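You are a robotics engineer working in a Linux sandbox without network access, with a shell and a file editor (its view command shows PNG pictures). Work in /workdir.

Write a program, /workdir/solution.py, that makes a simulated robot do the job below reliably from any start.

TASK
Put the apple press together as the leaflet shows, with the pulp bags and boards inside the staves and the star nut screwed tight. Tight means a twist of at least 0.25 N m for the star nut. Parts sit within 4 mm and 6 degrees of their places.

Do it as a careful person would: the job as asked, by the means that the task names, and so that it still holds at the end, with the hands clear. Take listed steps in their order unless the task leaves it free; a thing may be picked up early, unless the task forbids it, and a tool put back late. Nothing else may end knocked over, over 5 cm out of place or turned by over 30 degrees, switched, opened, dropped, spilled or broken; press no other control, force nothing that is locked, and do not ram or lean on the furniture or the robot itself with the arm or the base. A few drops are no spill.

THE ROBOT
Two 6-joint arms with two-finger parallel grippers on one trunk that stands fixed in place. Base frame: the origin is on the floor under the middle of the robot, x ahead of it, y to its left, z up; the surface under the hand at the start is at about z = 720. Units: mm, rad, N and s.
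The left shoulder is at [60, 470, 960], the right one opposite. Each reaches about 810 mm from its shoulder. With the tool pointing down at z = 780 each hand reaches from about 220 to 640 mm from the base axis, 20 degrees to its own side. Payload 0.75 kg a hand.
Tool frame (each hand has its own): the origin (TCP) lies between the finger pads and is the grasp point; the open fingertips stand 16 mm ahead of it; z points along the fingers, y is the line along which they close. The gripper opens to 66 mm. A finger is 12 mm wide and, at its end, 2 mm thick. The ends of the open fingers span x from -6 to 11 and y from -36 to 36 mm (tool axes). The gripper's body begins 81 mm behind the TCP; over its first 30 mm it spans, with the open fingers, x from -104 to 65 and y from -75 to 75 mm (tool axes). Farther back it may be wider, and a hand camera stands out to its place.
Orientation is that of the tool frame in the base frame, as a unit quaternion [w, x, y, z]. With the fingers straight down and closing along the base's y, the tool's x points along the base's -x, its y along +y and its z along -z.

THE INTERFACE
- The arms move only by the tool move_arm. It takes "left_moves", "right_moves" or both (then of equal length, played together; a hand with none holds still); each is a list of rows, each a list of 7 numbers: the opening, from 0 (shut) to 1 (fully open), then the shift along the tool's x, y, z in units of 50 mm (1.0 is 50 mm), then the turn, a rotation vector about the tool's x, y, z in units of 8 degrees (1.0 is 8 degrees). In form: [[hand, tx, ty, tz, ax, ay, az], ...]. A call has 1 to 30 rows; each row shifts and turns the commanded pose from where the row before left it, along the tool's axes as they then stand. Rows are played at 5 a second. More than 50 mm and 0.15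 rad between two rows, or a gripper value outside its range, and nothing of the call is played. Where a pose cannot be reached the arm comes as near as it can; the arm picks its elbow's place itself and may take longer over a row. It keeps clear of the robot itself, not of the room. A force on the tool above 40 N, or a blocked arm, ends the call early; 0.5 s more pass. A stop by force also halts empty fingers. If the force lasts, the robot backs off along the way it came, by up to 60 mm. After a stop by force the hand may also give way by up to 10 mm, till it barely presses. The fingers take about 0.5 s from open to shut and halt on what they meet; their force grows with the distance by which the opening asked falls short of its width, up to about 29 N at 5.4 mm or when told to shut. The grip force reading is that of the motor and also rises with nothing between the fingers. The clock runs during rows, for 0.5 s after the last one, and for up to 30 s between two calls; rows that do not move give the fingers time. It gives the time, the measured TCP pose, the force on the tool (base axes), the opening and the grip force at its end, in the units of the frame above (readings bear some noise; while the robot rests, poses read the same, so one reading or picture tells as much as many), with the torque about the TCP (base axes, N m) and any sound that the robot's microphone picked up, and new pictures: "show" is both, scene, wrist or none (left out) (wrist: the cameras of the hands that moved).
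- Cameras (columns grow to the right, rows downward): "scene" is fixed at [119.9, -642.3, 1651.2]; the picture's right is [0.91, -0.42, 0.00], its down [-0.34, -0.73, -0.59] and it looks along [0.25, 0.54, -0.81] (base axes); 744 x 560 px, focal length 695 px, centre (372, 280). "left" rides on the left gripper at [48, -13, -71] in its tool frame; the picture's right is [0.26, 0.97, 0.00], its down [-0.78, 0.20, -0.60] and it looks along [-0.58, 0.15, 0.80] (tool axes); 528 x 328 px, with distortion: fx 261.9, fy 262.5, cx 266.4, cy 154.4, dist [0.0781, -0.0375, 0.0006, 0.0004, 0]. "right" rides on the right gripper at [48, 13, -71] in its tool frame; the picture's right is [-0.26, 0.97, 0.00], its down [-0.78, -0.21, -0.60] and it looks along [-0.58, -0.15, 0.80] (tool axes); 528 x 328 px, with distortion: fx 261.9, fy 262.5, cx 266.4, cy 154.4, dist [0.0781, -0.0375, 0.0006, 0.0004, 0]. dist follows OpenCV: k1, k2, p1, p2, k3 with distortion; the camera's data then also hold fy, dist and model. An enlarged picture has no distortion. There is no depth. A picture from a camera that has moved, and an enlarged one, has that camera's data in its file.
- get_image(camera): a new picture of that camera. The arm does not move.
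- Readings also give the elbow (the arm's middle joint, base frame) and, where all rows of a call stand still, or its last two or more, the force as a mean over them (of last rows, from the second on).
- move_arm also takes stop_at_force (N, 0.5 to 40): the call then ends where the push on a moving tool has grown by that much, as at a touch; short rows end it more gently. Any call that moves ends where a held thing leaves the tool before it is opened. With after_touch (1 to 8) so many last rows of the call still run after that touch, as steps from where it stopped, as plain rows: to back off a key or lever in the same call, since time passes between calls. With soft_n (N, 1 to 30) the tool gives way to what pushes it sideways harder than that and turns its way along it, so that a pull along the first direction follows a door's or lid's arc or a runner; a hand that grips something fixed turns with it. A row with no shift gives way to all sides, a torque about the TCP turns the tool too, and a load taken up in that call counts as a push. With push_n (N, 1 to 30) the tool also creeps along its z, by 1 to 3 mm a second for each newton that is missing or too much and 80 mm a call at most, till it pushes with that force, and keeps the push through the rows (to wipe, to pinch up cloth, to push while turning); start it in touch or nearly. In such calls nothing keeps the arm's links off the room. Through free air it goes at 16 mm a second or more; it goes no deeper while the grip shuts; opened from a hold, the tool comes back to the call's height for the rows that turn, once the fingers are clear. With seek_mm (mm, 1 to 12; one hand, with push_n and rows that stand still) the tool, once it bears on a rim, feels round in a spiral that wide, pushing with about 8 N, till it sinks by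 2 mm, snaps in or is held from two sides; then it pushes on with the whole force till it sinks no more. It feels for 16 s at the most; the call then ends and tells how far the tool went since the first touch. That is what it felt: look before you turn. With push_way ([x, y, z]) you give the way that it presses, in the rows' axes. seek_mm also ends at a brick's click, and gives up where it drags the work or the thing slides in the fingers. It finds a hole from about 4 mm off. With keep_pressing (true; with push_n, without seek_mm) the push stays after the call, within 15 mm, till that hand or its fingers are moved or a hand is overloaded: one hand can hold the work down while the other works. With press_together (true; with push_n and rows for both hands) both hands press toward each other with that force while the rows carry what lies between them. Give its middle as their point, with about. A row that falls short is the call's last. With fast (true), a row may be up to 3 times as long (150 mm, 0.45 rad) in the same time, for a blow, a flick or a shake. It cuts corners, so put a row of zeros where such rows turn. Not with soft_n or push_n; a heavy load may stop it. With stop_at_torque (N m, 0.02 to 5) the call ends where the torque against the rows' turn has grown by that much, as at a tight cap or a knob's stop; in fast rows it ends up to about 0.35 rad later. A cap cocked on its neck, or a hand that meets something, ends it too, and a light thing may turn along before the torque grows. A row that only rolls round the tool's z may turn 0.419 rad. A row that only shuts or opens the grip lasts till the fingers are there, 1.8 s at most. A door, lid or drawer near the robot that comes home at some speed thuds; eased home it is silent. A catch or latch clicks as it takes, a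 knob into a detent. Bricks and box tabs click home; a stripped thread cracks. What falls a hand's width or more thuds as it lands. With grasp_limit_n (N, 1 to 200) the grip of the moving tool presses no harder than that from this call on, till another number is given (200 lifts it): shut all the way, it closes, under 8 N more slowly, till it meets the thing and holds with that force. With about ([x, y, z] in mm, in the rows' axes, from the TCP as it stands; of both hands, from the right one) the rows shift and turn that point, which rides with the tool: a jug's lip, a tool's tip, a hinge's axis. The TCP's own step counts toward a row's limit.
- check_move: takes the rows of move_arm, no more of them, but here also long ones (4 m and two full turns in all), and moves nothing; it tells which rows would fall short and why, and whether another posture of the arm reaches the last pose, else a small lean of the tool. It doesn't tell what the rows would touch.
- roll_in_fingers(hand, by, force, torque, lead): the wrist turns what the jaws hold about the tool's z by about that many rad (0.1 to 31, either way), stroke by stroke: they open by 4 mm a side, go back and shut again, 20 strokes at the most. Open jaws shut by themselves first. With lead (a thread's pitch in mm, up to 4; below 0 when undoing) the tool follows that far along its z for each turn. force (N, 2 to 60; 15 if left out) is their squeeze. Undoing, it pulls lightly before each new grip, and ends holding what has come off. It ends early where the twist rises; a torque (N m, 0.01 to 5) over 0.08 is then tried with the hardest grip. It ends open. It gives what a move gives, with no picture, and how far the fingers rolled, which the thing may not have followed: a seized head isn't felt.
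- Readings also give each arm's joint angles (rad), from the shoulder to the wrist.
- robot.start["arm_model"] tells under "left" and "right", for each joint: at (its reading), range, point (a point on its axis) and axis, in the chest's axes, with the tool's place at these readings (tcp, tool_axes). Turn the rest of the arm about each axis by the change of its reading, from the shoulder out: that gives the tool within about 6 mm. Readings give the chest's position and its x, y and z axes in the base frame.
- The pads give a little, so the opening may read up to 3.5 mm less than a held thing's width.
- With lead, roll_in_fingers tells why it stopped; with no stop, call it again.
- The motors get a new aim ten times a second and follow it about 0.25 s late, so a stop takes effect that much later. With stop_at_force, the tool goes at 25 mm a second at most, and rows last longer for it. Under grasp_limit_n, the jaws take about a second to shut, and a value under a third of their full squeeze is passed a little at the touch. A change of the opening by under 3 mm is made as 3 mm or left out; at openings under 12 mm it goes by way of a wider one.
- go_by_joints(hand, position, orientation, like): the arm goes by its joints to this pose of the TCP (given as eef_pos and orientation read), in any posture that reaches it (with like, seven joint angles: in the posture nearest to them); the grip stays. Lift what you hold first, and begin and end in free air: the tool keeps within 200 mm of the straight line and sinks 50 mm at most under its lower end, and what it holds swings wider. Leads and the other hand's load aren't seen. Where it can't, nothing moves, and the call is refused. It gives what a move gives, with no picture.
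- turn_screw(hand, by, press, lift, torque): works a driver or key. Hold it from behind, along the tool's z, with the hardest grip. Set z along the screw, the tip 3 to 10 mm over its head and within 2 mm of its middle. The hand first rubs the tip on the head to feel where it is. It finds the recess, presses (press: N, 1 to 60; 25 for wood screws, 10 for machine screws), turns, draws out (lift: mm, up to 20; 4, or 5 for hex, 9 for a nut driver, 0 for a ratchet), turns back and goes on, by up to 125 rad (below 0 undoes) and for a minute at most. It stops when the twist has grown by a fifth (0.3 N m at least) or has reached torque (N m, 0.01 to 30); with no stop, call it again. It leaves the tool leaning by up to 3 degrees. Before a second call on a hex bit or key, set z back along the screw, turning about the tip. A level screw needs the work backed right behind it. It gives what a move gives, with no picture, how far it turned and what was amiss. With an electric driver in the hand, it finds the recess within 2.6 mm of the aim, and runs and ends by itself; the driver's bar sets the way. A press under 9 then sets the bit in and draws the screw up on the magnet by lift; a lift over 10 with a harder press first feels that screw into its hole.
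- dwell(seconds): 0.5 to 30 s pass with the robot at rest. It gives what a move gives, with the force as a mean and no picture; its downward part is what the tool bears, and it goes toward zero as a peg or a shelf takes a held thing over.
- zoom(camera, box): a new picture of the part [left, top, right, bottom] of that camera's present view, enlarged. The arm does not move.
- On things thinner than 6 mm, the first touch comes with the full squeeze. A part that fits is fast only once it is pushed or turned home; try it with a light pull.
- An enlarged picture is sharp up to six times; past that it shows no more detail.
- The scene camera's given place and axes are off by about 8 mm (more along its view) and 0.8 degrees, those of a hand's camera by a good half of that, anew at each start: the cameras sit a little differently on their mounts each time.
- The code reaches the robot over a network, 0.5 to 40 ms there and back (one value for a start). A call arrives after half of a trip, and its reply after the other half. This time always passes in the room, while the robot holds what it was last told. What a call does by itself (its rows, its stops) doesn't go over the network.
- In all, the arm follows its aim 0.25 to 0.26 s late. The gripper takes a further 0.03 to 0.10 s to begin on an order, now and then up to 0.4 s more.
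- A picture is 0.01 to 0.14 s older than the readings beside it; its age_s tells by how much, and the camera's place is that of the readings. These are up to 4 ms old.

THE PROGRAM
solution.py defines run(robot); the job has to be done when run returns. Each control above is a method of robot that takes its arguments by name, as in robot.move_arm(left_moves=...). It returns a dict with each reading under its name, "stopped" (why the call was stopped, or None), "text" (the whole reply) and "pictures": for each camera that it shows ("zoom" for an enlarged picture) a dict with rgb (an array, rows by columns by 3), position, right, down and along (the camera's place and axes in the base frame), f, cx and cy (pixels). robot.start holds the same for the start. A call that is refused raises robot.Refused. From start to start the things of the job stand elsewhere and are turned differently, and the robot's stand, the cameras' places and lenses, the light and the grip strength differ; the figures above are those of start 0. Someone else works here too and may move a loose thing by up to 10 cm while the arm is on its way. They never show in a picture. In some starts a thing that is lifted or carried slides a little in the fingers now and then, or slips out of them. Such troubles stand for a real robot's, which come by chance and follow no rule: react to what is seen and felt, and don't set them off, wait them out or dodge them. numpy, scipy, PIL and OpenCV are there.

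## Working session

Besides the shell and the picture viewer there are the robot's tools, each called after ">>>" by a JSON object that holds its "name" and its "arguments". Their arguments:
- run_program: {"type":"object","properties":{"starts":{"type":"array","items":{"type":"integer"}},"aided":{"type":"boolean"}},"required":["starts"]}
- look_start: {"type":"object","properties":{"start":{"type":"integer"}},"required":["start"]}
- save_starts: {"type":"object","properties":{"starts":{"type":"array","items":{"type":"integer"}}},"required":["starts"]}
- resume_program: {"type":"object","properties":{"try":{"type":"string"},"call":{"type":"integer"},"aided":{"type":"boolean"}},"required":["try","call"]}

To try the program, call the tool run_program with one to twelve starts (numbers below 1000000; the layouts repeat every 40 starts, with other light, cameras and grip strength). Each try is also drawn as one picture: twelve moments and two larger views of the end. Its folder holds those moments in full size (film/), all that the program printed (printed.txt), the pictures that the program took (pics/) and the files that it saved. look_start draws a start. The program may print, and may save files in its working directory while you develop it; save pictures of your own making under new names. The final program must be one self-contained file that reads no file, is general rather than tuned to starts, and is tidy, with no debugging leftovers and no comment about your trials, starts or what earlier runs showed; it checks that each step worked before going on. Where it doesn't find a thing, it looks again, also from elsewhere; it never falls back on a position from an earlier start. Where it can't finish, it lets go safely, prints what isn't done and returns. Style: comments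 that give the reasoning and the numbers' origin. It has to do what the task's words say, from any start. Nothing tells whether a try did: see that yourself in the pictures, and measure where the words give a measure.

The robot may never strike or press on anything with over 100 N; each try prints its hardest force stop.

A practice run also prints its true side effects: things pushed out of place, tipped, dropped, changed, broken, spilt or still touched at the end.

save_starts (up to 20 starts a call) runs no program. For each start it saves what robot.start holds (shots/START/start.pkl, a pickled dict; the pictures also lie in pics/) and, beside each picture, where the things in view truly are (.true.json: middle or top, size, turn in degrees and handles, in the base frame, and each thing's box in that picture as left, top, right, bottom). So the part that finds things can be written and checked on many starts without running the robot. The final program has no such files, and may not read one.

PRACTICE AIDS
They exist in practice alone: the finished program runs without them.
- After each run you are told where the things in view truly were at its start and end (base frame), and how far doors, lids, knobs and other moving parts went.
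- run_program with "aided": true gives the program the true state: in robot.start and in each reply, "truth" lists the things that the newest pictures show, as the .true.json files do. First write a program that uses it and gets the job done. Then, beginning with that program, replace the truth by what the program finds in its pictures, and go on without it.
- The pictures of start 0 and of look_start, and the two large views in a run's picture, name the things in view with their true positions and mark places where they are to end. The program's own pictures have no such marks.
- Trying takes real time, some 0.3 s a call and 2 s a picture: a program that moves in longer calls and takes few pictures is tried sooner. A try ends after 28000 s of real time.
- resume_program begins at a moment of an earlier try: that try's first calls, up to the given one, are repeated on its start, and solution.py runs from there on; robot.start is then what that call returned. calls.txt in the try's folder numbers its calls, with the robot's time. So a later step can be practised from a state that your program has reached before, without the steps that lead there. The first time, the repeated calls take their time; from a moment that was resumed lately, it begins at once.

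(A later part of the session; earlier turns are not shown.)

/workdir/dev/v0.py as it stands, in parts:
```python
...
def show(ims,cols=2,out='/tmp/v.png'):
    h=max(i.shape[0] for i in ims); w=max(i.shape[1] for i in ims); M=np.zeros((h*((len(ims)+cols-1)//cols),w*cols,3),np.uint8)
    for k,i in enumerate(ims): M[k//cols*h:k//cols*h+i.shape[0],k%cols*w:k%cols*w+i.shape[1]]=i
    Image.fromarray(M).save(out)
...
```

```bash
cd /workdir; cat src/p10_geometry.py src/p20_kinematics.py
```

```text
import math
import numpy as np
import cv2
from scipy import ndimage
from scipy.spatial.transform import Rotation

# ---------------------------------------------------------------- geometry
# A pose is a 4 x 4 matrix, in mm.  Angles are in rad unless a name says deg.

X, Y, Z = np.eye(3)
rad = math.radians


def unit(v):
    return np.asarray(v, float) / np.linalg.norm(v)


def rot(v):
    """Rotation matrix of a rotation vector."""
    x, y, z = (float(c) for c in v)
    a = math.sqrt(x * x + y * y + z * z)
    if a < 1e-12:
        return np.eye(3)
    k = np.array([[0, -z, y], [z, 0, -x], [-y, x, 0]]) / a
    return np.eye(3) + math.sin(a) * k + (1 - math.cos(a)) * k @ k


def rotvec(R):
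    return Rotation.from_matrix(R[:3, :3]).as_rotvec()


def pose(p=(0, 0, 0), R=None):
    T = np.eye(4)
    T[:3, 3] = p
    if R is not None:
        T[:3, :3] = R
    return T


def shift(x=0.0, y=0.0, z=0.0):
    return pose((x, y, z))


def turn(axis, angle):
    return pose(R=rot(axis * angle))


def inv(T):
    return pose(-T[:3, :3].T @ T[:3, 3], T[:3, :3].T)


def apply(T, points):
    return np.asarray(points, float) @ T[:3, :3].T + T[:3, 3]


def nudged(T, d):
    """T shifted by d[:3] and turned by d[3:] about its own origin, in the outer axes."""
    return pose(T[:3, 3] + d[:3], rot(d[3:]) @ T[:3, :3])


def difference(A, B):
    """The six numbers that nudge B onto A."""
    return np.r_[A[:3, 3] - B[:3, 3], rotvec(A[:3, :3] @ B[:3, :3].T)]


def apart(A, B):
    """Distance (mm) and angle (degrees) between two poses."""
    d = difference(A, B)
    return np.linalg.norm(d[:3]), math.degrees(np.linalg.norm(d[3:]))


def heading(T):
    return math.atan2(T[1, 0], T[0, 0])


def lean(T):
    """Degrees between a pose's z axis and the vertical."""
    return math.degrees(math.acos(np.clip(T[2, 2], -1, 1)))


def wrap(angle, period=2 * math.pi):
    return (angle + period / 2) % period - period / 2


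def skew(v):
    return np.array([[0, -v[2], v[1]], [v[2], 0, -v[0]], [-v[1], v[0], 0]])


# ------------------------------------------------------------------ meshes

def loft(rings, closed=False):
    """Four-cornered faces between successive rings of points (each counterclockwise, bottom up)."""
    a = np.array(rings, float)
    if not closed:
        first, last = (np.broadcast_to(r.mean(0), r.shape)[None] for r in (a[0], a[-1]))
        a = np.concatenate([first, a, last])
    else:
        a = np.concatenate([a, a[:1]])
    b = np.roll(a, -1, 1)
    return np.stack([a[:-1], b[:-1], b[1:], a[1:]], 2).reshape(-1, 4, 3)


def ring(outline, z):
    outline = np.asarray(outline, float)
    return np.c_[outline, np.full(len(outline), z)]


def circle(r, n=32):
    a = np.arange(n) * 2 * math.pi / n
    return r * np.c_[np.cos(a), np.sin(a)]


def rectangle(dx, dy):
    return np.array([[1, -1], [1, 1], [-1, 1], [-1, -1]]) * [dx / 2, dy / 2]


def lathe(profile, n=32, closed=False):
    return loft([ring(circle(r, n), z) for r, z in profile], closed)


def prism(outline, z0, z1):
    return loft([ring(outline, z0), ring(outline, z1)])


class Mesh:
    """Faces of a rigid thing, with points along its edges and the two faces that meet at each."""

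    def __init__(self, *solids, spacing=3.0):
        quads = np.concatenate(solids)
        normals = np.cross(quads[:, 2] - quads[:, 0], quads[:, 3] - quads[:, 1])
        size = np.linalg.norm(normals, axis=1)
        owner = np.concatenate([np.full(len(s), k) for k, s in enumerate(solids)])[size > 1e-6]
        self.quads = quads[size > 1e-6]
        self.normals = normals[size > 1e-6] / size[size > 1e-6, None]
        corners = self.quads.reshape(-1, 3)
        self.low, self.high = corners.min(0), corners.max(0)
        self.middle = (self.low + self.high) / 2
        self.radius = np.linalg.norm(corners - self.middle, axis=1).max()
        waiting, samples = {}, []
        for face, quad in enumerate(np.round(self.quads, 4) + 0.0):
            for a, b in zip(quad, np.roll(quad, -1, 0)):
                other = waiting.pop((owner[face], b.tobytes(), a.tobytes()), None)
                length = np.linalg.norm(b - a)
                if other is None:
                    waiting[owner[face], a.tobytes(), b.tobytes()] = face
                elif length > 0.3 and self.normals[face] @ self.normals[other] < 0.9999:
                    n = max(1, round(length / spacing))
                    samples += [[*(a + (b - a) * (k + 0.5) / n), *((b - a) / length), length / n,
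                                 *self.normals[face], *self.normals[other]] for k in range(n)]
        s = np.array(samples)
        self.points, self.tangents, self.lengths = s[:, :3], s[:, 3:6], s[:, 6]
        self.side_a, self.side_b = s[:, 7:10], s[:, 10:]
        # Faces that meet at under 32 degrees stand for a smooth surface: they show only as an outline.
        self.sharp = (self.side_a * self.side_b).sum(1) < 0.85


# -------------------------------------------------------------- kinematics
# Link lengths and ranges are those of robot.start["arm_model"], turned back to zero angles.
# Joints: waist, shoulder, elbow, forearm roll, wrist pitch, tool roll.  The left arm's three
# roll axes point the other way; `sign` is -1 for it and +1 for the right arm.

LINKS = np.array([[0, 0, 0], [0, 0, 0], [59.55, 0, 300], [0, 0, 200], [0, 0, 100], [0, 0, 104.7]])
TCP_BEYOND_ROLL = 95.0
WRIST_TO_TCP = 199.7
Q_LOW = np.array([-1.9, -1.2, 0.42, -2.6, 0.22, -2.93])     # inside the ranges, and off the stretched
Q_HIGH = np.array([1.9, 1.17, 2.9, 2.6, 2.1, 2.93])         # elbow and the straight wrist
# (link, kg, centre of mass): typical of this class of arm; only the proportions matter.
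MASSES = [(1, 0.79, (21, 0, 226)), (2, 0.32, (0, 0, 106)), (3, 0.41, (0, 0, 51)),
          (4, 0.12, (-10, 0, 47)), (5, 0.84, (-17, 0, 5))]


def shoulder(sign):
    return np.array([60.0, -470.0 * sign, 960.0])


def link_frames(sign, q):
    """Poses of the six links and, last, of the tool, for angles of shape (..., 6)."""
    q = np.asarray(q, float)
    T = pose(shoulder(sign))
    frames = []
    for j in range(6):
        a, b, angle = (0, 1, sign * q[..., j]) if j in (0, 3, 5) else (2, 0, q[..., j])
        step = np.tile(pose(LINKS[j]), q.shape[:-1] + (1, 1))
        step[..., a, a] = step[..., b, b] = np.cos(angle)
        step[..., b, a] = np.sin(angle)
        step[..., a, b] = -np.sin(angle)
        T = T @ step
        frames.append(T)
    return frames + [T @ shift(z=TCP_BEYOND_ROLL)]


def forward(sign, q):
    return link_frames(sign, q)[-1]


def joint_twists(sign, q):
    """6 x 6: the tool's twist about the base origin (shift, turn) for a unit turn of each joint."""
    frames = link_frames(sign, q)
    axes = [sign * F[:3, 2] if j in (0, 3, 5) else F[:3, 1] for j, F in enumerate(frames[:6])]
    return np.array([np.r_[skew(F[:3, 3]) @ a, a] for F, a in zip(frames, axes)]).T


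def weight_torques(sign, q):
    """Torque (N m) of the arm's own weight about each joint."""
    frames, twists = link_frames(sign, q), joint_twists(sign, q)
    torques = np.zeros(6)
    for link, kg, centre in MASSES:
        x, y, _ = apply(frames[link], centre)
        torques[:link + 1] -= 9.81e-3 * kg * (twists[2] + y * twists[3] - x * twists[4])[:link + 1]
    return torques


def inverse(sign, T):
    """Joint angles (elbow up, wrist bent down) for tool poses of shape (..., 4, 4)."""
    w = T[..., :3, 3] - WRIST_TO_TCP * T[..., :3, 2] - shoulder(sign)
    upper, crank = math.hypot(59.55, 300), math.atan2(59.55, 300)
    bend = np.arccos(np.clip(((w ** 2).sum(-1) - upper ** 2 - 300 ** 2) / (600 * upper), -1, 1))
    q = np.zeros(w.shape[:-1] + (6,))
    q[..., 0] = sign * np.arctan2(w[..., 1], w[..., 0])
    q[..., 1] = (np.arctan2(np.hypot(w[..., 0], w[..., 1]), w[..., 2]) - crank
                 - np.arctan2(300 * np.sin(bend), upper + 300 * np.cos(bend)))
    q[..., 2] = bend + crank
    M = np.swapaxes(link_frames(sign, q)[2][..., :3, :3], -1, -2) @ T[..., :3, :3]
    q[..., 3] = sign * np.arctan2(M[..., 1, 2], M[..., 0, 2])
    q[..., 4] = np.arccos(np.clip(M[..., 2, 2], -1, 1))
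    q[..., 5] = sign * np.arctan2(M[..., 2, 1], -M[..., 2, 0])
    return q
```

```bash
cd /workdir; cat dev/lib0.py dev/v0.py dev/shape.py dev/pan1.py
```

```text
import numpy as np, pickle
from PIL import Image
from scipy.spatial.transform import Rotation as Rot
np.set_printoptions(precision=2,suppress=True,linewidth=200)
def q2R(q): return Rot.from_quat([q[1],q[2],q[3],q[0]]).as_matrix()
def Rz(a): return Rot.from_rotvec([0,0,np.radians(a)]).as_matrix()
def Ry(a): return Rot.from_rotvec([0,np.radians(a),0]).as_matrix()
def Rx(a): return Rot.from_rotvec([np.radians(a),0,0]).as_matrix()
DOWN=np.diag([-1.,1,-1])
class Arm:
    def __init__(s,robot,side):
        s.r=robot; s.side=side; s.last=robot.start; s.grip=1.0
        s.cp=s.p.copy(); s.cR=s.R.copy()
    @property
    def p(s): return np.array(s.last[s.side+'_eef_pos'],float)
    @property
    def R(s): return q2R(s.last[s.side+'_orientation'])
    def rows(s,p,R,step=40,ang=0.13,n=None):
        d=np.array(p,float)-s.cp; rv=Rot.from_matrix(s.cR.T@R).as_rotvec()
        if n is None: n=int(max(1,np.ceil(np.linalg.norm(d)/step),np.ceil(np.linalg.norm(rv)/ang)))
        rows=[]
        for i in range(n):
            rows.append([s.grip,*(s.cR.T@d/n/50),*(rv/n/np.radians(8))])
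            s.cR=s.cR@Rot.from_rotvec(rv/n).as_matrix()
        s.cp=np.array(p,float)
        return [[float(x) for x in r] for r in rows]
    def go(s,p,R=None,step=40,**kw):
        if R is None: R=s.cR.copy()
        rows=s.rows(p,R,step)
        while rows:
            s.last=s.r.move_arm(**{s.side+'_moves':rows[:30]},**kw); rows=rows[30:]
        print(s.side,'cmd',s.cp,'err',s.p-s.cp,'rot',np.degrees(Rot.from_matrix(s.R@s.cR.T).as_rotvec()),'F',s.last[s.side+'_wrist_force'],'stopped',s.last['stopped'],'t',s.last['t'])
        return s.last
    def pic(s,name,box=None):
        r=s.r.zoom(camera=s.side,box=box) if box else s.r.get_image(camera=s.side)
        p=list(r['pictures'].values())[0]
        Image.fromarray(p['rgb']).save(name+'.png'); pickle.dump(r,open(name+'.pkl','wb'))
        return r
def rot(ax,a): return Rot.from_rotvec(np.array(ax,float)*a).as_matrix()
def fk(side,q):
    sg=-1 if side=='left' else 1
    R=rot([0,0,sg],q[0])@rot([0,1,0],q[1]); p=np.array([60,-470.*sg,960])+R@[59.55,0,300]
    R=R@rot([0,1,0],q[3])@rot([0,0,sg],q[4]); p=p+R@[0,0,300]
    R=R@rot([0,1,0],q[5])@rot([0,0,sg],q[6]); p=p+R@[0,0,199.7]
    return p,R
def reach(side,p,R):
    sh=np.array([60,470. if side=='left' else -470.,960])
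    return np.linalg.norm(np.array(p)-R[:,2]*199.7-sh)
LIM=np.array([[-3.054,3.054],[-1.815,1.2217],[0.035,3.106],[-3.054,3.054],[-1.8326,2.199],[-3.054,3.054]])
def ik(side,p,R):
    sg=-1 if side=='left' else 1
    w=np.array(p)-R[:,2]*199.7-[60,-470.*sg,960]
    az=np.arctan2(w[1],w[0]); r=np.hypot(w[0],w[1]); d=np.linalg.norm(w)
    a=np.hypot(59.55,300); off=np.arctan2(59.55,300)
    c=(d*d-a*a-9e4)/(2*a*300)
    if abs(c)>1: return None
    e=np.arccos(c)
    q1=np.arctan2(r,w[2])-np.arctan2(300*np.sin(e),a+300*np.cos(e))-off; q2=e+off
    M=(rot([0,0,1],az)@rot([0,1,0],q1+q2)).T@R
    q=np.array([sg*az,q1,q2,sg*np.arctan2(M[1,2],M[0,2]),np.arccos(M[2,2]),sg*np.arctan2(M[2,1],-M[2,0])])
    return q if np.all(q>LIM[:,0]+.03) and np.all(q<LIM[:,1]-.03) and e>0.2 else None
def camtool(side):
    s=1 if side=='left' else -1
    C=np.array([[0.26*s,0.97,0],[-0.78,0.2*s,-0.6],[-0.58,0.15*s,0.8]]).T
    u,_,v=np.linalg.svd(C); return np.array([48,-13*s,-71.]),u@v
def view(side,target,dist,az,tilt,up=0):
    """tool pose whose camera looks at target; az: heading of the view, tilt from the vertical"""
    cp,cR=camtool(side)
    Rc=Rz(az)@Ry(-tilt)@np.array([[0,1,0],[1,0,0],[0,0,-1.]])
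    pc=np.array(target)-dist*Rc[:,2]
    Rc=Rc@Rx(-up)
    R=Rc@cR.T
    return pc-R@cp,R
def lowest(p,R):
    pts=np.array([[0,36,16],[0,-36,16],[-104,30,-81],[-104,-30,-81],[65,75,-81],[65,-75,-81],[-30,75,-81],[-30,-75,-81],[-120,0,-130]])
    return (p+pts@R.T)[:,2].min()
def jgo(A,p,R,**kw):
    """through joint space, as rows"""
    q0=ik(A.side,A.cp,A.cR); q1=ik(A.side,p,R)
    n=int(np.abs(q1-q0).max()/0.1)+2; rows=[]
    for k in range(1,n+1):
        q=q0+(q1-q0)*k/n; pp,RR=fk(A.side,np.insert(q,2,0))
        pp[2]+=max(0,min(lowest(p,R),915)-lowest(pp,RR))
        rows+=A.rows(pp,RR,48,0.145)
    while rows:
        A.last=A.r.move_arm(**{A.side+'_moves':rows[:30]},**kw); rows=rows[30:]
    if A.last['stopped']: print('STOP',A.last['stopped'])
    return A.last
def shot(A,box=(0,0,528,328),cam=None):
    r=A.r.zoom(camera=cam or A.side,box=[int(b) for b in box])
    return dict(side=cam or A.side,pic=r['pictures']['zoom'],read={k:v for k,v in A.last.items() if k not in('pictures','text','truth')},cmd=(A.cp.copy(),A.cR.copy()))
def boxaround(sh,pt,zoom):
    c=sh['pic']; d=np.array(pt)-c['position']; z=d@c['along']
    u=266+262*(d@c['right'])/z; v=154+262*(d@c['down'])/z
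    w,h=264/zoom,164/zoom; u=np.clip(u,w,528-w); v=np.clip(v,h,328-h)
    return (u-w,v-h,u+w,v+h)
exec(open('/workdir/src/p10_geometry.py').read())
import pickle
from PIL import Image
np.set_printoptions(precision=2,suppress=True,linewidth=200)
class Pic:
    def __init__(s,p):
        s.rgb=p['rgb']; s.f=p['f']; s.c=np.array([p['cx'],p['cy']])-0.5
        u,_,v=np.linalg.svd(np.array([p['right'],p['down'],p['along']]).T)
        s.T=pose(p['position'],u@v)
        g=np.sqrt(s.rgb.astype(np.float32)+6); s.img=cv2.GaussianBlur(g,(0,0),0.7)
    def px(s,P): return P[...,:2]/P[...,2:]*s.f+s.c
def edges(mesh,Tc):
    eye=inv(Tc)[:3,3]; d=eye-mesh.points
    fa=(mesh.side_a*d).sum(1)>0; fb=(mesh.side_b*d).sum(1)>0
    return np.flatnonzero((fa!=fb)|(mesh.sharp&fa)),(fa!=fb)
def hidden(P,things):
    out=np.zeros(len(P),bool); D=P.astype(np.float32)
    for mesh,Tc in things:
        Q=apply(Tc,mesh.quads); N=mesh.normals@Tc[:3,:3].T; off=(N*Q[:,0]).sum(1)
        k=off<0; Q,N,off=Q[k],N[k],off[k]
        E=np.cross(np.roll(Q,-1,1),Q).astype(np.float32)
        hit=(N.astype(np.float32)@D.T)<(off-0.15)[:,None]
        for j in range(4): hit&=(E[:,j]@D.T)>=0
        out|=hit.any(0)
    return out
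def draw(pic,things,scale=2,col=(0,255,0),im=None,crop=None):
    if im is None: im=cv2.resize(pic.rgb,None,fx=scale,fy=scale,interpolation=cv2.INTER_CUBIC)
    th=[(m,inv(pic.T)@T) for m,T in things]
    for m,Tc in th:
        k,_=edges(m,Tc); P=apply(Tc,m.points[k]); ok=~hidden(P,th)&(P[:,2]>5)
        for u in pic.px(P[ok]):
            u=(u+0.5)*scale-0.5
            if abs(u).max()<5000: cv2.circle(im,tuple(int(round(x*16)) for x in u),12,col,-1,cv2.LINE_AA,4)
    return im
def profiles(pic,uv,n,R,step=0.5):
    s=np.arange(-R-1,R+1.01,step); t=np.c_[-n[:,1],n[:,0]]; acc=0
    for o in (-1.5,0,1.5):
        q=(uv+o*t)[:,None]+s[None,:,None]*n[:,None]
        acc=acc+cv2.remap(pic.img,q[...,0].astype(np.float32),q[...,1].astype(np.float32),cv2.INTER_LINEAR,borderMode=cv2.BORDER_REPLICATE)
    g=np.linalg.norm(acc[:,4:]-acc[:,:-4],axis=2)/3
    return s[2:-2],g
def measure(pic,mesh,Tc,others,R):
    k,sil=edges(mesh,Tc); P=apply(Tc,mesh.points[k]); uv=pic.px(P); h,w=pic.rgb.shape[:2]
    ok=(P[:,2]>5)&(uv[:,0]>3)&(uv[:,1]>3)&(uv[:,0]<w-4)&(uv[:,1]<h-4); k,P,uv=k[ok],P[ok],uv[ok]
    ok=~hidden(P,[(mesh,Tc)]+others); k,P,uv=k[ok],P[ok],uv[ok]
    t=pic.px(P+0.1*mesh.tangents[k]@Tc[:3,:3].T)-uv; L=np.linalg.norm(t,axis=1)+1e-9; t/=L[:,None]; n=np.c_[-t[:,1],t[:,0]]
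    s,g=profiles(pic,uv,n,R)
    pk=np.zeros_like(g); m=(g[:,1:-1]>g[:,:-2])&(g[:,1:-1]>=g[:,2:]); pk[:,1:-1]=g[:,1:-1]*m
    sub=np.zeros_like(g); sub[:,1:-1]=0.25*(g[:,2:]-g[:,:-2])/np.maximum(2*g[:,1:-1]-g[:,2:]-g[:,:-2],1e-6)*m
    o=np.argsort(-pk,1)[:,:4]; r=np.arange(len(k))[:,None]
    return dict(k=k,n=n,d=(uv*n).sum(1)[:,None]+s[o]+sub[r,o],g=pk[r,o],w=np.minimum(1,L*10*mesh.lengths[k]/4),sil=sil[k])
def soft(M,uv,sig):
    r=M['d']-(uv*M['n']).sum(1)[:,None]; g=M['g']**2/(M['g']**2+0.8**2)
    p=g*np.exp(-0.5*(r/sig)**2); S=p.sum(1)
    return (p*r).sum(1)/(S+1e-9),M['w']*S/(S+0.15)
def jac(pic,P,n):
    a=np.c_[n,-(n*P[:,:2]).sum(1)/P[:,2]]*(pic.f/P[:,2:]); return a
def fitcam(pic,things,Rs=(16,8,4,3),sig0=None):
    for R in Rs:
        th=[(m,inv(pic.T)@T) for m,T in things]
        Ms=[measure(pic,m,Tc,th[:i]+th[i+1:],R) for i,(m,Tc) in enumerate(th)]
        for sig in np.geomspace(R/2,max(R/6,0.6),6):
            H=np.diag([1/10**2]*3+[1/0.05**2]*3)*1.0; b=np.zeros(6); sc=tot=0
            for (m,T),M in zip(things,Ms):
                P=apply(inv(pic.T)@T,m.points[M['k']]); r,w=soft(M,pic.px(P),sig); a=jac(pic,P,M['n'])
                J=np.c_[a,np.cross(P,a)]; H+=J.T@(J*(w/sig**2)[:,None]); b+=J.T@(w*r)/sig**2; sc+=w.sum(); tot+=M['w'].sum()
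            d=np.linalg.solve(H,b); pic.T=pic.T@inv(pose(d[:3],rot(d[3:])))
    return sc/tot
def show(ims,cols=2,out='/tmp/v.png'):
    h=max(i.shape[0] for i in ims); w=max(i.shape[1] for i in ims); M=np.zeros((h*((len(ims)+cols-1)//cols),w*cols,3),np.uint8)
    for k,i in enumerate(ims): M[k//cols*h:k//cols*h+i.shape[0],k%cols*w:k%cols*w+i.shape[1]]=i
    Image.fromarray(M).save(out)
def coarse(pic,things,R=40):
    """shift search of the whole edge template, applied as a turn of the camera"""
    th=[(m,inv(pic.T)@T) for m,T in things]; U=[];N=[];W=[]
    for m,Tc in th:
        k,sil=edges(m,Tc); P=apply(Tc,m.points[k]); ok=~hidden(P,th)&(P[:,2]>5); k=k[ok];P=P[ok]; uv=pic.px(P)
        t=pic.px(P+0.1*m.tangents[k]@Tc[:3,:3].T)-uv; L=np.linalg.norm(t,axis=1); U.append(uv); N.append(np.arctan2(t[:,0],-t[:,1])); W.append(np.minimum(1,L*10*m.lengths[k]/4)*(1+2*sil[k]))
    U,N,W=map(np.concatenate,(U,N,W)); h,w=pic.rgb.shape[:2]
    gx=cv2.Sobel(pic.img,cv2.CV_32F,1,0)/4; gy=cv2.Sobel(pic.img,cv2.CV_32F,0,1)/4; S=np.zeros((2*R+1,2*R+1))
    ok=(U[:,0]>0)&(U[:,1]>0)&(U[:,0]<w-1)&(U[:,1]<h-1); U=np.round(U[ok]).astype(int); b=np.round(N[ok]/(np.pi/8)).astype(int)%8; W=W[ok]
    tot=(gx**2+gy**2).sum(2)
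    for j in range(8):
        a=j*np.pi/8; g=((gx*np.cos(a)+gy*np.sin(a))**2).sum(2); r=cv2.GaussianBlur((g/(tot+1e-6))**3*g/(g+1.0),(0,0),1.5); r=np.pad(r,R)
        for u,ww in zip(U[b==j],W[b==j]): S+=ww*r[u[1]:u[1]+2*R+1,u[0]:u[0]+2*R+1]
    v,u=np.unravel_index(S.argmax(),S.shape); c=np.r_[(U.mean(0)-pic.c)/pic.f,1]; c2=c+[(u-R)/pic.f,(v-R)/pic.f,0]
    pic.T=pic.T@inv(pose(R=rot(np.cross(unit(c),unit(c2)))))
def bundle(pics,build,par,free,R=3,its=3,sig=0.8,prior=3.0):
    """pics: list of (pic, pose of thing); refines shape parameters and the cameras"""
    for it in range(its):
        m=build(par); dP=[]
        for f in free:
            for e in (1e-3,-1e-3):
                m2=build({**par,f:par[f]+e})
                if len(m2.points)==len(m.points): break
            dP.append((m2.points-m.points)/e)
        dP=np.array(dP); nf=len(free); Ms=[measure(p,m,inv(p.T)@T,[(mm,inv(p.T)@TT) for mm,TT in getattr(p,'occ',[])],R) for p,T in pics]; x=np.zeros(nf)
        for sub in range(8):
            H=np.eye(nf)/prior**2; b=-x/prior**2; keep=[]; sc=[]
            for (p,T),M in zip(pics,Ms):
                Tc=inv(p.T)@T; P=apply(Tc,m.points[M['k']]+np.tensordot(x,dP[:,M['k']],1)); r,w=soft(M,p.px(P),sig); a=jac(p,P,M['n']); sc.append(w.sum()/M['w'].sum()); w=w/sig**2
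                Jc=np.c_[a,np.cross(P,a)]; Jp=np.einsum('ni,fni->nf',a@Tc[:3,:3],dP[:,M['k']])
                Hc=np.linalg.inv(Jc.T@(Jc*w[:,None])+np.diag([1e-2]*3+[400]*3)); B=Jc.T@(Jp*w[:,None]); bc=Jc.T@(w*r)
                H+=Jp.T@(Jp*w[:,None])-B.T@Hc@B; b+=Jp.T@(w*r)-B.T@Hc@bc; keep.append((Hc,B,bc))
            d=np.linalg.solve(H,b); x+=d
            for (p,T),(Hc,B,bc) in zip(pics,keep):
                e=Hc@(bc-B@d); p.T=p.T@inv(pose(e[:3],rot(e[3:])))
        for f,v in zip(free,x): par[f]+=v
    print({k:round(float(v),2) for k,v in par.items()},round(np.mean(sc),3)); return sc
exec(open('/workdir/dev/cal9.py').read().rsplit("\nif __name__",1)[0])
CAL=pickle.load(open('/workdir/dev/cal9.pkl','rb')); D=pickle.load(open('/workdir/runs/009_start0/cal.pkl','rb'))['D']
def pics_of(what):
    out=[]
    for d in D:
        if d['what']==what:
            p=Pic(d['pic']); p.d=d; p.T=camera(d['side'],qq(d['read'],d['side']),CAL[d['side']]); p.T0=p.T.copy(); out.append(p)
    return out
def fitshape(pics,build,par,free,Rs=(24,16,10,6,4,3),cam=(0.6,0.002),prior=5.):
    for R in Rs:
        m=build(par); dP=[]
        for f in free:
            for e in (1e-2,-1e-2):
                m2=build({**par,f:par[f]+e})
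                if len(m2.points)==len(m.points): break
            dP.append((m2.points-m.points)/e if len(m2.points)==len(m.points) else 0*m.points)
        dP=np.array(dP); nf=len(free); Ms=[measure(p,m,inv(p.T),[],R) for p in pics]; x=np.zeros(nf); Pc=np.diag([cam[0]**-2]*3+[cam[1]**-2]*3)
        for sig in np.geomspace(R/2,max(R/6,0.8),6):
            H=np.eye(nf)/prior**2; b=-x/prior**2; keep=[]; sc=[]
            for p,M in zip(pics,Ms):
                Tc=inv(p.T); P=apply(Tc,m.points[M['k']]+np.tensordot(x,dP[:,M['k']],1)); r,w=soft(M,p.px(P),sig); a=jac(p,P,M['n']); sc.append(w.sum()/M['w'].sum()); w=w/sig**2*0.2
                Jc=np.c_[a,np.cross(P,a)]; Jp=np.einsum('ni,fni->nf',a@Tc[:3,:3],dP[:,M['k']]); E=inv(p.T)@p.T0
                Hc=np.linalg.inv(Jc.T@(Jc*w[:,None])+Pc); B=Jc.T@(Jp*w[:,None]); bc=Jc.T@(w*r)-Pc@np.r_[E[:3,3],rotvec(E)]
                H+=Jp.T@(Jp*w[:,None])-B.T@Hc@B; b+=Jp.T@(w*r)-B.T@Hc@bc; keep.append((Hc,B,bc))
            d=np.linalg.solve(H,b); x+=d
            for p,(Hc,B,bc) in zip(pics,keep): e=Hc@(bc-B@d); p.T=p.T@inv(pose(e[:3],rot(e[3:])))
        for f,v in zip(free,x): par[f]+=v
    print({k:round(float(v),2) for k,v in par.items()},np.round(sc,2))
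def placed(p,*S,spacing=2.): T=shift(p['x'],p['y'],p['z'])@turn(Z,rad(p.get('yaw',0))); return Mesh(*[apply(T,s) for s in S],spacing=spacing)
def dee(r,d,n=20,cut=0):
    a=np.linspace(math.asin((d+cut)/r),math.pi-math.asin((d+cut)/r),n); o=r*np.c_[np.cos(a),np.sin(a)]
    return np.r_[[[o[0,0],d]],o,[[o[-1,0],d]]] if cut else o
def star(r0,r1,n=36,r2=0): a=np.arange(n)*2*math.pi/n; return ((r0+r1*np.cos(6*a)+r2*np.cos(12*a))*[np.cos(a),np.sin(a)]).T
ringm=lambda p:placed(p,lathe([(p['r'],0),(p['r'],p['h']),(p['rc'],p['h']),(p['ri'],p['h']-p['c']),(p['ri'],0)],32,True))
deem=lambda p:placed(p,prism(dee(p['r'],p['d']),0,p['h']))
nutm=lambda p:placed(p,prism(star(p['r0'],p['r1'],36,p['r2']),p['h0'],p['h']),lathe([(p['rh'],0),(p['rh'],p['h0'])],24))
def hoopm(p): return placed(p,lathe([(p['r'],0),(p['r'],p['h']),(p['ri'],p['h']),(p['ri'],p['h2']),(p['rs'],p['h2']),(p['rs'],0)],48,True),*[apply(shift(s*p['rl']),prism(rectangle(p['lt'],p['lw']),p['h'],p['top'])) for s in(1,-1)])
J=dict(block=(ringm,dict(x=414,y=-178,z=729,r=25,h=30,rc=8,ri=6.5,c=1.5),'x y r h rc ri c'),
 washer=(ringm,dict(x=294,y=-139,z=720,r=18,h=14,rc=8,ri=6.5,c=1.5),'x y r h rc ri c'),
 nut=(nutm,dict(x=444,y=-422,z=729,yaw=0,r0=22,r1=3,r2=0,h0=12,h=28,rh=12),'x y yaw r0 r1 r2 h0 h rh'),
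 bag=(deem,dict(x=299,y=-243,z=729,yaw=-90,r=50,d=8.5,h=85),'x y z yaw r d h'),
 board=(deem,dict(x=490.5,y=-243,z=729,yaw=-90,r=52.5,d=8.5,h=16),'x y z yaw r d h'),
 hoop=(hoopm,dict(x=513,y=311,z=729,yaw=115,r=72.5,h=20,ri=55,h2=16,rs=69,rl=64,lt=8,lw=24,top=45),'x y z yaw r h ri h2 rl lt lw top'))
if __name__=='__main__':
  ims=[]
  for w,(b,p,fr) in J.items():
    pics=pics_of(w); print(w)
    if w in('block','washer','nut'):
        O=[];Dr=[]
        best=None
        for dx in np.arange(-12,13,6):
          for dy in np.arange(-12,13,6):
            for yaw in ((0,20,40) if w=='nut' else (0,)):
              pp={**p,'x':p['x']+dx,'y':p['y']+dy,'yaw':yaw}; m=b(pp); sc=0
              for pc in pics[::2]: M=measure(pc,m,inv(pc.T),[],16); sc+=soft(M,pc.px(apply(inv(pc.T),m.points[M['k']])),8)[1].sum()
              if best is None or sc>best[0]: best=(sc,pp)
        p=best[1]
    fitshape(pics,b,p,fr.split()[:3],(24,16)); fitshape(pics,b,p,fr.split()); m=b(p)
    ims+=[draw(pics[k],[(m,np.eye(4))],1)[:,40:490] for k in (0,2,4,6)]
  show(ims,4)
exec(open('/workdir/dev/v0.py').read())
par=dict(Ro=92.5,Ri=90,zr=48,zf=31,Rf=86,Rb=90,zb=27,rc=60,pw=24,pd=12,t=2.5,zp=50,rw=12,zrib=38,rs=6,top=180)
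def panmesh(p):
    S=[lathe([(p['Rb'],p['zb']),(p['Ro'],p['zr']),(p['Ri'],p['zr']),(p['Rf'],p['zf'])],48),lathe([(p['rs'],p['zf']),(p['rs'],p['top'])],16),prism(rectangle(104,p['rw']),p['zf'],p['zrib'])]
    for k in range(12):
        o=rectangle(p['pd']+2*p['t'],p['pw']+2*p['t']); i=rectangle(p['pd'],p['pw'])
        S.append(apply(turn(Z,k*math.pi/6)@shift(p['rc']),loft([ring(o,p['zf']),ring(o,p['zp']),ring(i,p['zp']),ring(i,p['zf'])],True)))
    return Mesh(*S)
if __name__=='__main__':
    D=pickle.load(open('/workdir/runs/008_start2/cal.pkl','rb'))['D']
    T=shift(430,71,720)@turn(Z,rad(-85)); m=panmesh(par)
    p=Pic(D[1]['pic']); im=draw(p,[(m,T)],1.5,(255,255,0)); print(fitcam(p,[(m,T)],(60,30,16,8,4))); 
    show([draw(p,[(m,T)],1.5,im=im)],1)
```

```bash
cd /workdir; cat dev/cal9.py dev/kin1.py dev/pan2.py; cat runs/011_start3/printed.txt | tail -20; ls runs/009_start0 shots/0 shots/0/* | head -40
```

```text
exec(open('/workdir/dev/kin1.py').read().rsplit("\nif __name__",1)[0])
exec(open('/workdir/dev/pan1.py').read().rsplit("\nif __name__",1)[0])
par=dict(Ro=92.5,Ri=92.0,zr=45.8,zf=30,Rf=85.7,Rb=88.2,zb=24,rc=62,pw=22.8,pd=10.6,t=3.6,zp=48.5,rw=12.1,zrib=36.2,rs=6.1,top=180)
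def qq(r,side): c=2*np.pi/4096; return np.round(q6(r,side)/c)*c
MOUNT={s:pose(*(lambda a:(a[0],a[1]))((lambda n:n['camtool'](s))((lambda n:(exec(open('/workdir/dev/lib0.py').read(),n),n)[1])({})))) for s in('left','right')}
def camera(side,q,x): return chain(side,q+x[:6])[2]@MOUNT[side]@pose(x[6:9],rot(x[9:12]))
if __name__=='__main__':
  m=panmesh(par); P=shift(453,-40,720)@turn(Z,rad(-90))
  D=pickle.load(open('/workdir/runs/009_start0/cal.pkl','rb'))['D']; CAL={}
  for side in ['left','right']:
    S=[]
    for d in D:
        if d['side']==side and d['what']=='pan':
            p=Pic(d['pic']); coarse(p,[(m,P)],100); fitcam(p,[(m,P)],(12,8)); coarse(p,[(m,P)],20); sc=fitcam(p,[(m,P)],(8,5,3)); S.append((qq(d['read'],side),p.T,sc))
    print([round(s[2],2) for s in S])
    def resid(x):
        out=[]
        for q,T,_ in S:
            E=inv(P)@T@inv(camera(side,q,x))@P@shift(z=50); out.append(np.r_[E[:3,3]-[0,0,50],rotvec(E)*57.3])
        return np.array(out)
    pr=np.r_[[0.02,0.02,0.02,0.06,0.04,0.06],[4]*3,[0.01]*3]
    r=least_squares(lambda x:np.r_[(resid(x*pr)/[0.5,0.5,0.5,0.15,0.15,0.15]).ravel(),x],np.zeros(12),loss='cauchy'); x=r.x*pr
    print(np.degrees(x[:6]),x[6:9],np.degrees(x[9:]),np.abs(resid(x)).mean(0)); CAL[side]=x
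  pickle.dump(CAL,open('/workdir/dev/cal9.pkl','wb'))
exec(open('/workdir/dev/v0.py').read())
from scipy.optimize import least_squares
def chain(side,q):
    sg=-1 if side=='left' else 1
    ax=[Z*sg,Y,Y,Z*sg,Y,Z*sg]; off=[(60,-470*sg,960),(0,0,0),(59.55,0,300),(0,0,200),(0,0,100),(0,0,104.7)]
    T=np.eye(4); F=[]
    for a,o,x in zip(ax,off,q): T=T@pose(o,rot(a*x)); F.append(T)
    return F,ax,T@shift(z=95)
MASS=[(1,0.79,(20.7,0,226)),(2,0.32,(0,0,106)),(3,0.41,(0,0,51)),(4,0.115,(-10,0,47)),(5,0.25,(0,0,5)),(5,0.42,(-34,0,-10)),(5,0.17,(0,0,40))]
def grav(side,q):
    F,ax,_=chain(side,q); t=np.zeros(6)
    for k,m,c in MASS:
        p=apply(F[k],c)
        for j in range(k+1): t[j]+=(F[j][:3,:3]@ax[j])@np.cross(p-F[j][:3,3],[0,0,-9.81*m])/1000
    return t
def q6(r,side): return np.delete(r[side+'_joint angles'],2)
def q2T(r,side):
    q=r[side+'_orientation']; return pose(r[side+'_eef_pos'],Rotation.from_quat([*q[1:],q[0]]).as_matrix())
if __name__=='__main__':
  par,res=pickle.load(open('/tmp/pan2.pkl','rb')); i=0
  for run in ['008_start2','008_start15']:
    D=pickle.load(open(f'/workdir/runs/{run}/cal.pkl','rb'))['D'][1:]; R=res[i:i+len(D)]; i+=len(D)
    for side in ['left','right']:
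        S=[]
        for d,(T,T0,P) in zip(D,R):
            if d['side']!=side: continue
            T=P@shift(0,11,-1.45)@inv(P)@T; q=q6(d['read'],side); S.append((q,grav(side,q),T,T0,d))
        mount=inv(q2T(S[0][4]['read'],side))@S[0][3]
        print(run,side,mount[:3,3],'fk err',np.abs([difference(chain(side,s[0])[2]@mount,s[3]) for s in S]).max(0)*[1,1,1,57,57,57])
        def resid(x,use):
            out=[]
            for q,g,T,T0,d in S:
                C=chain(side,q+x[:6]+x[6:12]*g)[2]@mount@pose(x[12:15],rot(x[15:18]))
                C=nudged(P,np.r_[x[18:21],0,0,x[21]])@inv(P)@C
                E=inv(P)@T@inv(C)@P@shift(z=50); e=np.r_[E[:3,3]-[0,0,50],rotvec(E)*57.3]; out.append(e)
            return np.array(out)
        for use in (0,1):
            pr=np.r_[[0.05]*6,[0.03*use+1e-6]*6,[4]*3,[0.01]*3,0.5,0.5,0.5,0.005]
            r=least_squares(lambda x:np.r_[(resid(x*pr,use)/[0.5,0.5,0.5,0.2,0.2,0.2]).ravel(),x],np.zeros(22),loss='cauchy'); x=r.x*pr
            print(' off',np.degrees(x[:6]),'comp deg/Nm',np.degrees(x[6:12]),'cam',x[12:15],np.degrees(x[15:18]),'pan',x[18:21]); print('  mad',np.median(np.abs(resid(x,use)),0)*1.48)
        print('  g range',np.min([s[1] for s in S],0),np.max([s[1] for s in S],0))
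        if run=='008_start2': print(resid(x,1)[::2])
exec(open('/workdir/dev/pan1.py').read().rsplit("\nif __name__",1)[0])
par.update(zr=45,zb=27,Rb=89,rs=5.5)
pics=[]
m=panmesh(par)
for run,T in [('008_start2',shift(430,71,720)@turn(Z,rad(-85))),('008_start15',shift(376,-32,720)@turn(Z,rad(-95)))]:
    D=pickle.load(open(f'/workdir/runs/{run}/cal.pkl','rb'))['D']
    for d in D[1:]:
        p=Pic(d['pic']); p.T0=p.T.copy(); p.d=d; coarse(p,[(m,T)],60); fitcam(p,[(m,T)],(8,5,3)); pics.append((p,T))
free=[k for k in par if k not in('zp','Ro')]
for i in range(3): sc=bundle(pics,panmesh,par,free)
print(np.array(sc))
m=panmesh(par)
pickle.dump((par,[(p.T,p.T0,T) for p,T in pics]),open('/tmp/pan2.pkl','wb'))
show([draw(pics[i][0],[(m,pics[i][1])],1.2) for i in (0,45)]+[draw(pics[i][0],[(m,pics[i][1])],3.5)[50:650,500:1350] for i in (10,60)],2)
for p,T in pics[1:45:3]: d=difference(p.T,p.T0); print(p.d['side'],d[:3],np.degrees(d[3:]))
T0 1798636903.5244234
T1 1798637080.473562
shots/0/start.pkl

runs/009_start0:
cal.pkl
calls.txt
film
film.png
pics
printed.txt
solution.py

shots/0:
pics
start.pkl

shots/0/pics:
000_left.json
000_left.png
000_left.true.json
000_right.json
000_right.png
000_right.true.json
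000_scene.json
000_scene.png
000_scene.true.json
```

View /workdir/start0/pics/000_scene.png

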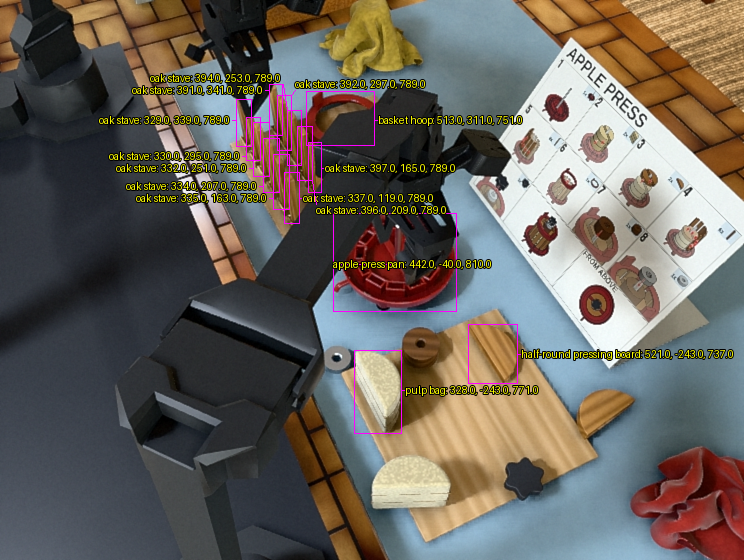

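```bash
cd /workdir; cat > /tmp/a.py <<'E'
exec(open('/workdir/dev/shape.py').read().rsplit("\nif __name__",1)[0])
print([(i,d['what'],d['side'],d['pic']['rgb'].shape[:2],round(d['pic']['f'])) for i,d in enumerate(D) if i>=88 or 17<i<25])
ims=[cv2.resize(D[i]['pic']['rgb'],(528,328),interpolation=cv2.INTER_AREA) for i in (18,20,22,63,65,56,91,93,95)]
show(ims,3)
E
python /tmp/a.py
```

```text
[(18, 'rack', 'left', (328, 528), 571), (19, 'rack', 'left', (328, 528), 502), (20, 'rack', 'left', (328, 528), 526), (21, 'rack', 'left', (328, 528), 440), (22, 'rack', 'left', (328, 528), 458), (23, 'rack', 'left', (328, 528), 511), (24, 'rack', 'left', (328, 528), 548), (88, 'fingers', 'right', (328, 528), 269), (89, 'fingers', 'right', (328, 528), 532), (90, 'hand', 'left', (328, 528), 269), (91, 'hand', 'left', (328, 528), 660), (92, 'hand', 'left', (328, 528), 269), (93, 'hand', 'left', (328, 528), 660), (94, 'hand', 'left', (328, 528), 269), (95, 'hand', 'left', (328, 528), 660), (96, 'hand', 'left', (328, 528), 269), (97, 'hand', 'left', (328, 528), 660), (98, 'hand', 'left', (328, 528), 269), (99, 'hand', 'left', (328, 528), 660), (100, 'hand', 'left', (328, 528), 269), (101, 'hand', 'left', (328, 528), 660), (102, 'hand', 'left', (328, 528), 269), (103, 'hand', 'left', (328, 528), 660)]
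```

View /tmp/v.png

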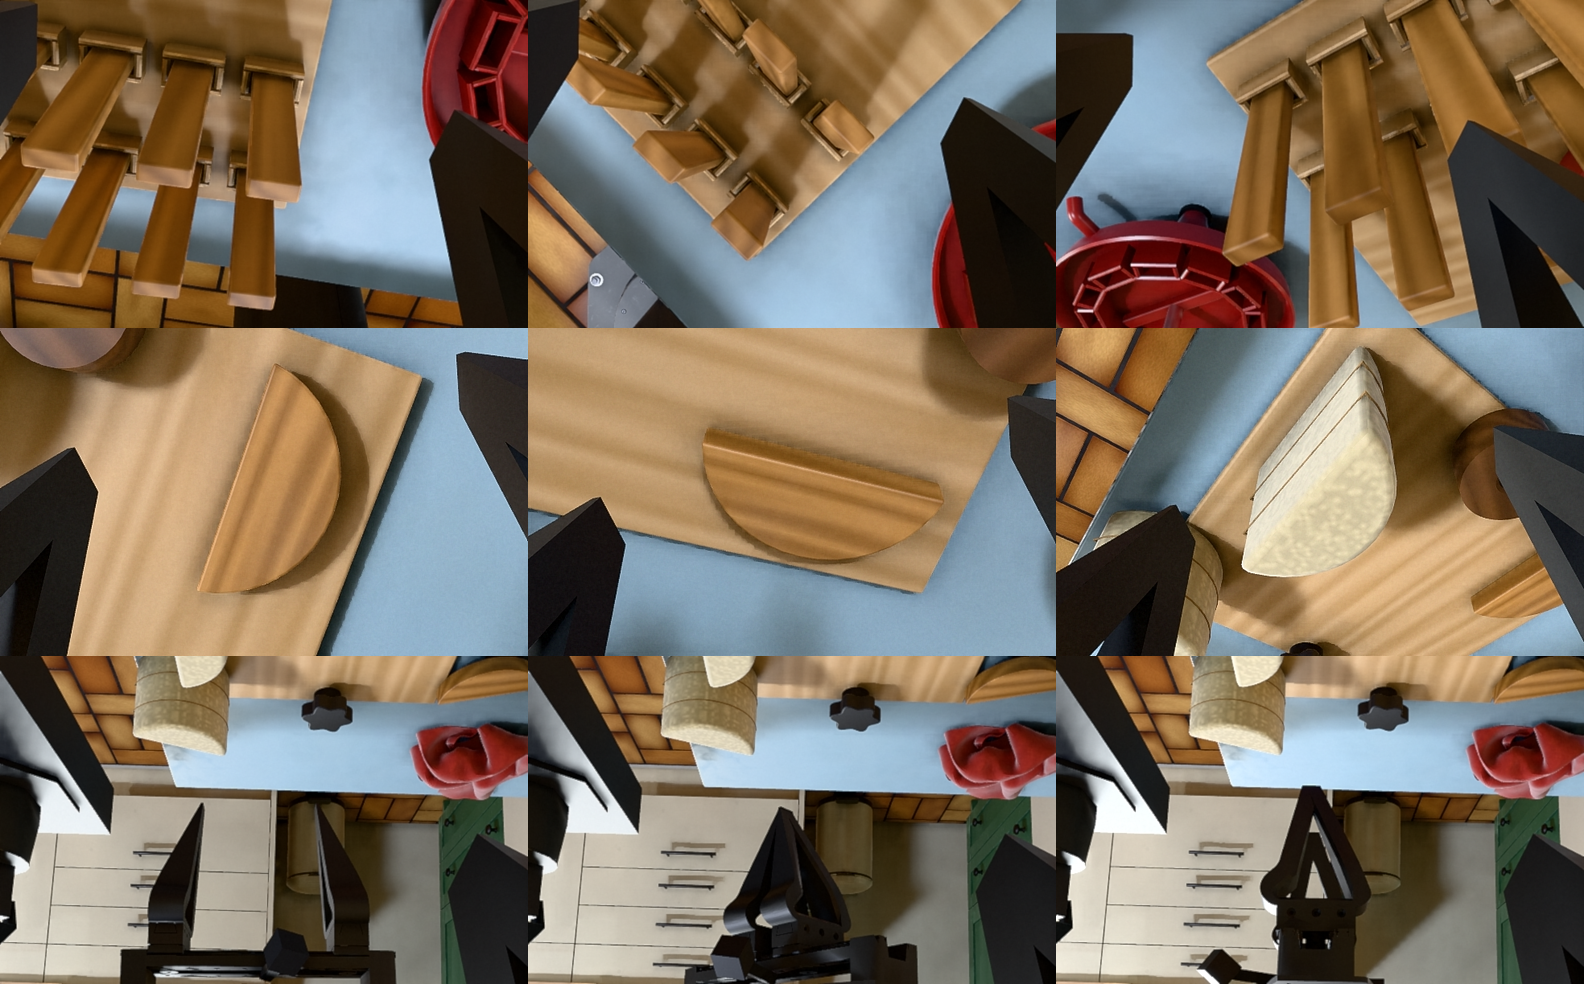

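```bash
cd /workdir; cat dev/servo.py | head -30; sed -n 1,200p solution.py | tail -45; head -c 1500 runs/011_start3/calls.txt
```

```text
exec(open('/workdir/dev/kin1.py').read().rsplit("\nif __name__",1)[0])
ns={}; exec(open('/workdir/dev/lib0.py').read(),ns)
def jacobian(side,q):
    F,ax,T=chain(side,q); J=np.zeros((6,6))
    for j in range(6): a=F[j][:3,:3]@ax[j]; J[:,j]=np.r_[np.cross(a,T[:3,3]-F[j][:3,3]),a]
    return J,T
for run in ['009_start0','008_start2','008_start15']:
  P=pickle.load(open(f'/workdir/runs/{run}/cal.pkl','rb'))
  for side in ['left','right']:
    S=[]; last=None; dd=[]
    for d in P['D']:
        if d['side']!=side or d.get('what')=='hand' or d.get('what')=='fingers': continue
        r=d['read']; q=q6(r,side); J,T=jacobian(side,q); J2=J.copy(); J2[:3]/=1000
        tau=J2.T@np.r_[r[side+'_wrist_force'],r[side+'_wrist_torque']]
        S.append((q,pose(*d['cmd']),tau,grav(side,q),J,T)); dd.append(difference(q2T(r,side),T))
    T0=q2T(P['start'],side)
    def dq(x):
        C=nudged(T0,x)@inv(T0); return np.array([np.linalg.solve(s[4],difference(C@s[1],s[5])) for s in S])
    tau=np.array([s[2] for s in S]); g=np.array([s[3] for s in S])
    def fit(x):
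        e=dq(x); co=[]; res=[]
        for j in range(6):
            A=np.c_[tau[:,j],g[:,j]] if j in(1,2,3,4) else tau[:,j:j+1]
            c=np.linalg.lstsq(A,e[:,j],rcond=None)[0]; co.append(c); res.append(e[:,j]-A@c)
        return co,np.array(res)
    r=least_squares(lambda x:fit(x)[1].ravel(),np.zeros(6),x_scale=[5]*3+[.01]*3,loss='soft_l1',f_scale=0.002); co,res=fit(r.x)
    print(run,side,r.x[:3],np.degrees(r.x[3:]),'mrad/Nm',[np.round(c*1000,2) for c in co],'res',res.std(1)*1000,'\n  tau max',np.percentile(abs(tau),85,axis=0),'dq lo/hi',np.percentile(dq(r.x),[10,90],axis=0).T.round(4).ravel()*1000,'\n  pose-fk',np.mean(dd,0)*[1,1,1,57,57,57],np.std(dd,0)*[1,1,1,57,57,57])

# -------------------------------------------------------------- kinematics
# Link lengths and ranges are those of robot.start["arm_model"], turned back to zero angles.
# Joints: waist, shoulder, elbow, forearm roll, wrist pitch, tool roll.  The left arm's three
# roll axes point the other way; `sign` is -1 for it and +1 for the right arm.

LINKS = np.array([[0, 0, 0], [0, 0, 0], [59.55, 0, 300], [0, 0, 200], [0, 0, 100], [0, 0, 104.7]])
TCP_BEYOND_ROLL = 95.0
WRIST_TO_TCP = 199.7
Q_LOW = np.array([-1.9, -1.2, 0.42, -2.6, 0.22, -2.93])     # inside the ranges, and off the stretched
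Q_HIGH = np.array([1.9, 1.17, 2.9, 2.6, 2.1, 2.93])         # elbow and the straight wrist
# (link, kg, centre of mass): typical of this class of arm; only the proportions matter.
MASSES = [(1, 0.79, (21, 0, 226)), (2, 0.32, (0, 0, 106)), (3, 0.41, (0, 0, 51)),
          (4, 0.12, (-10, 0, 47)), (5, 0.84, (-17, 0, 5))]


def shoulder(sign):
    return np.array([60.0, -470.0 * sign, 960.0])


def link_frames(sign, q):
    """Poses of the six links and, last, of the tool, for angles of shape (..., 6)."""
    q = np.asarray(q, float)
    T = pose(shoulder(sign))
    frames = []
    for j in range(6):
        a, b, angle = (0, 1, sign * q[..., j]) if j in (0, 3, 5) else (2, 0, q[..., j])
        step = np.tile(pose(LINKS[j]), q.shape[:-1] + (1, 1))
        step[..., a, a] = step[..., b, b] = np.cos(angle)
        step[..., b, a] = np.sin(angle)
        step[..., a, b] = -np.sin(angle)
        T = T @ step
        frames.append(T)
    return frames + [T @ shift(z=TCP_BEYOND_ROLL)]


def forward(sign, q):
    return link_frames(sign, q)[-1]


def joint_twists(sign, q):
    """6 x 6: the tool's twist about the base origin (shift, turn) for a unit turn of each joint."""
    frames = link_frames(sign, q)
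    axes = [sign * F[:3, 2] if j in (0, 3, 5) else F[:3, 1] for j, F in enumerate(frames[:6])]
    return np.array([np.r_[skew(F[:3, 3]) @ a, a] for F, a in zip(frames, axes)]).T
1 1.5 s go_by_joints
2 7.8 s move_arm
3 9.5 s move_arm
4 10.2 s move_arm
5 12.8 s move_arm
6 14.5 s move_arm
7 15.2 s move_arm
8 17.7 s move_arm
9 23.9 s move_arm
10 25.6 s move_arm
11 26.3 s move_arm
12 28.8 s move_arm
13 30.5 s move_arm
14 31.3 s move_arm
15 33.8 s move_arm
16 40.3 s move_arm
17 43.2 s move_arm
18 45.0 s move_arm
19 45.7 s move_arm
20 47.4 s move_arm
21 48.1 s move_arm
22 54.6 s move_arm
23 55.8 s move_arm
24 57.5 s move_arm
25 58.2 s move_arm
26 59.9 s move_arm
27 60.6 s move_arm
28 67.2 s move_arm
29 72.9 s move_arm
30 74.6 s move_arm
31 75.3 s move_arm
32 77.2 s move_arm
33 77.9 s move_arm
34 84.4 s move_arm
35 86.5 s move_arm
36 88.3 s move_arm
37 89.0 s move_arm
38 90.7 s move_arm
39 91.4 s move_arm
40 98.0 s move_arm
41 98.7 s move_arm
42 100.4 s move_arm
43 101.1 s move_arm
44 102.8 s move_arm
45 103.6 s move_arm
46 110.1 s move_arm
47 112.4 s move_arm
48 114.0 s go_by_joints
49 120.6 s move_arm
50 124.3 s move_arm
51 126.0 s move_arm
52 126.8 s move_arm
53 129.3 s move_arm
54 131.0 s move_arm
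55 131.7 s move_arm
56 134.2 s move_arm
57 138.9 s move_arm
58 140.7 s move_arm
59 141.4 s move_arm
60 143.9 s move_arm
61 145.8 s move_arm
62 146.5 s move_arm
63 149.0 s move_arm
64 155.5 s move_arm
65 157.4 s move_arm
66 159.2 s move_arm
67 159.9 s move_arm
68 161.6 s move_arm
69 162.3 s move_arm
70 168.8 s move_arm
71 175.4 s move_arm
72 176.9 s move_arm
73 178.6 s move_arm
74 179.3 s move_arm
75 181.2 s move_arm
76 181.9 s move_arm
77 188.4 s move_arm
78 19
```

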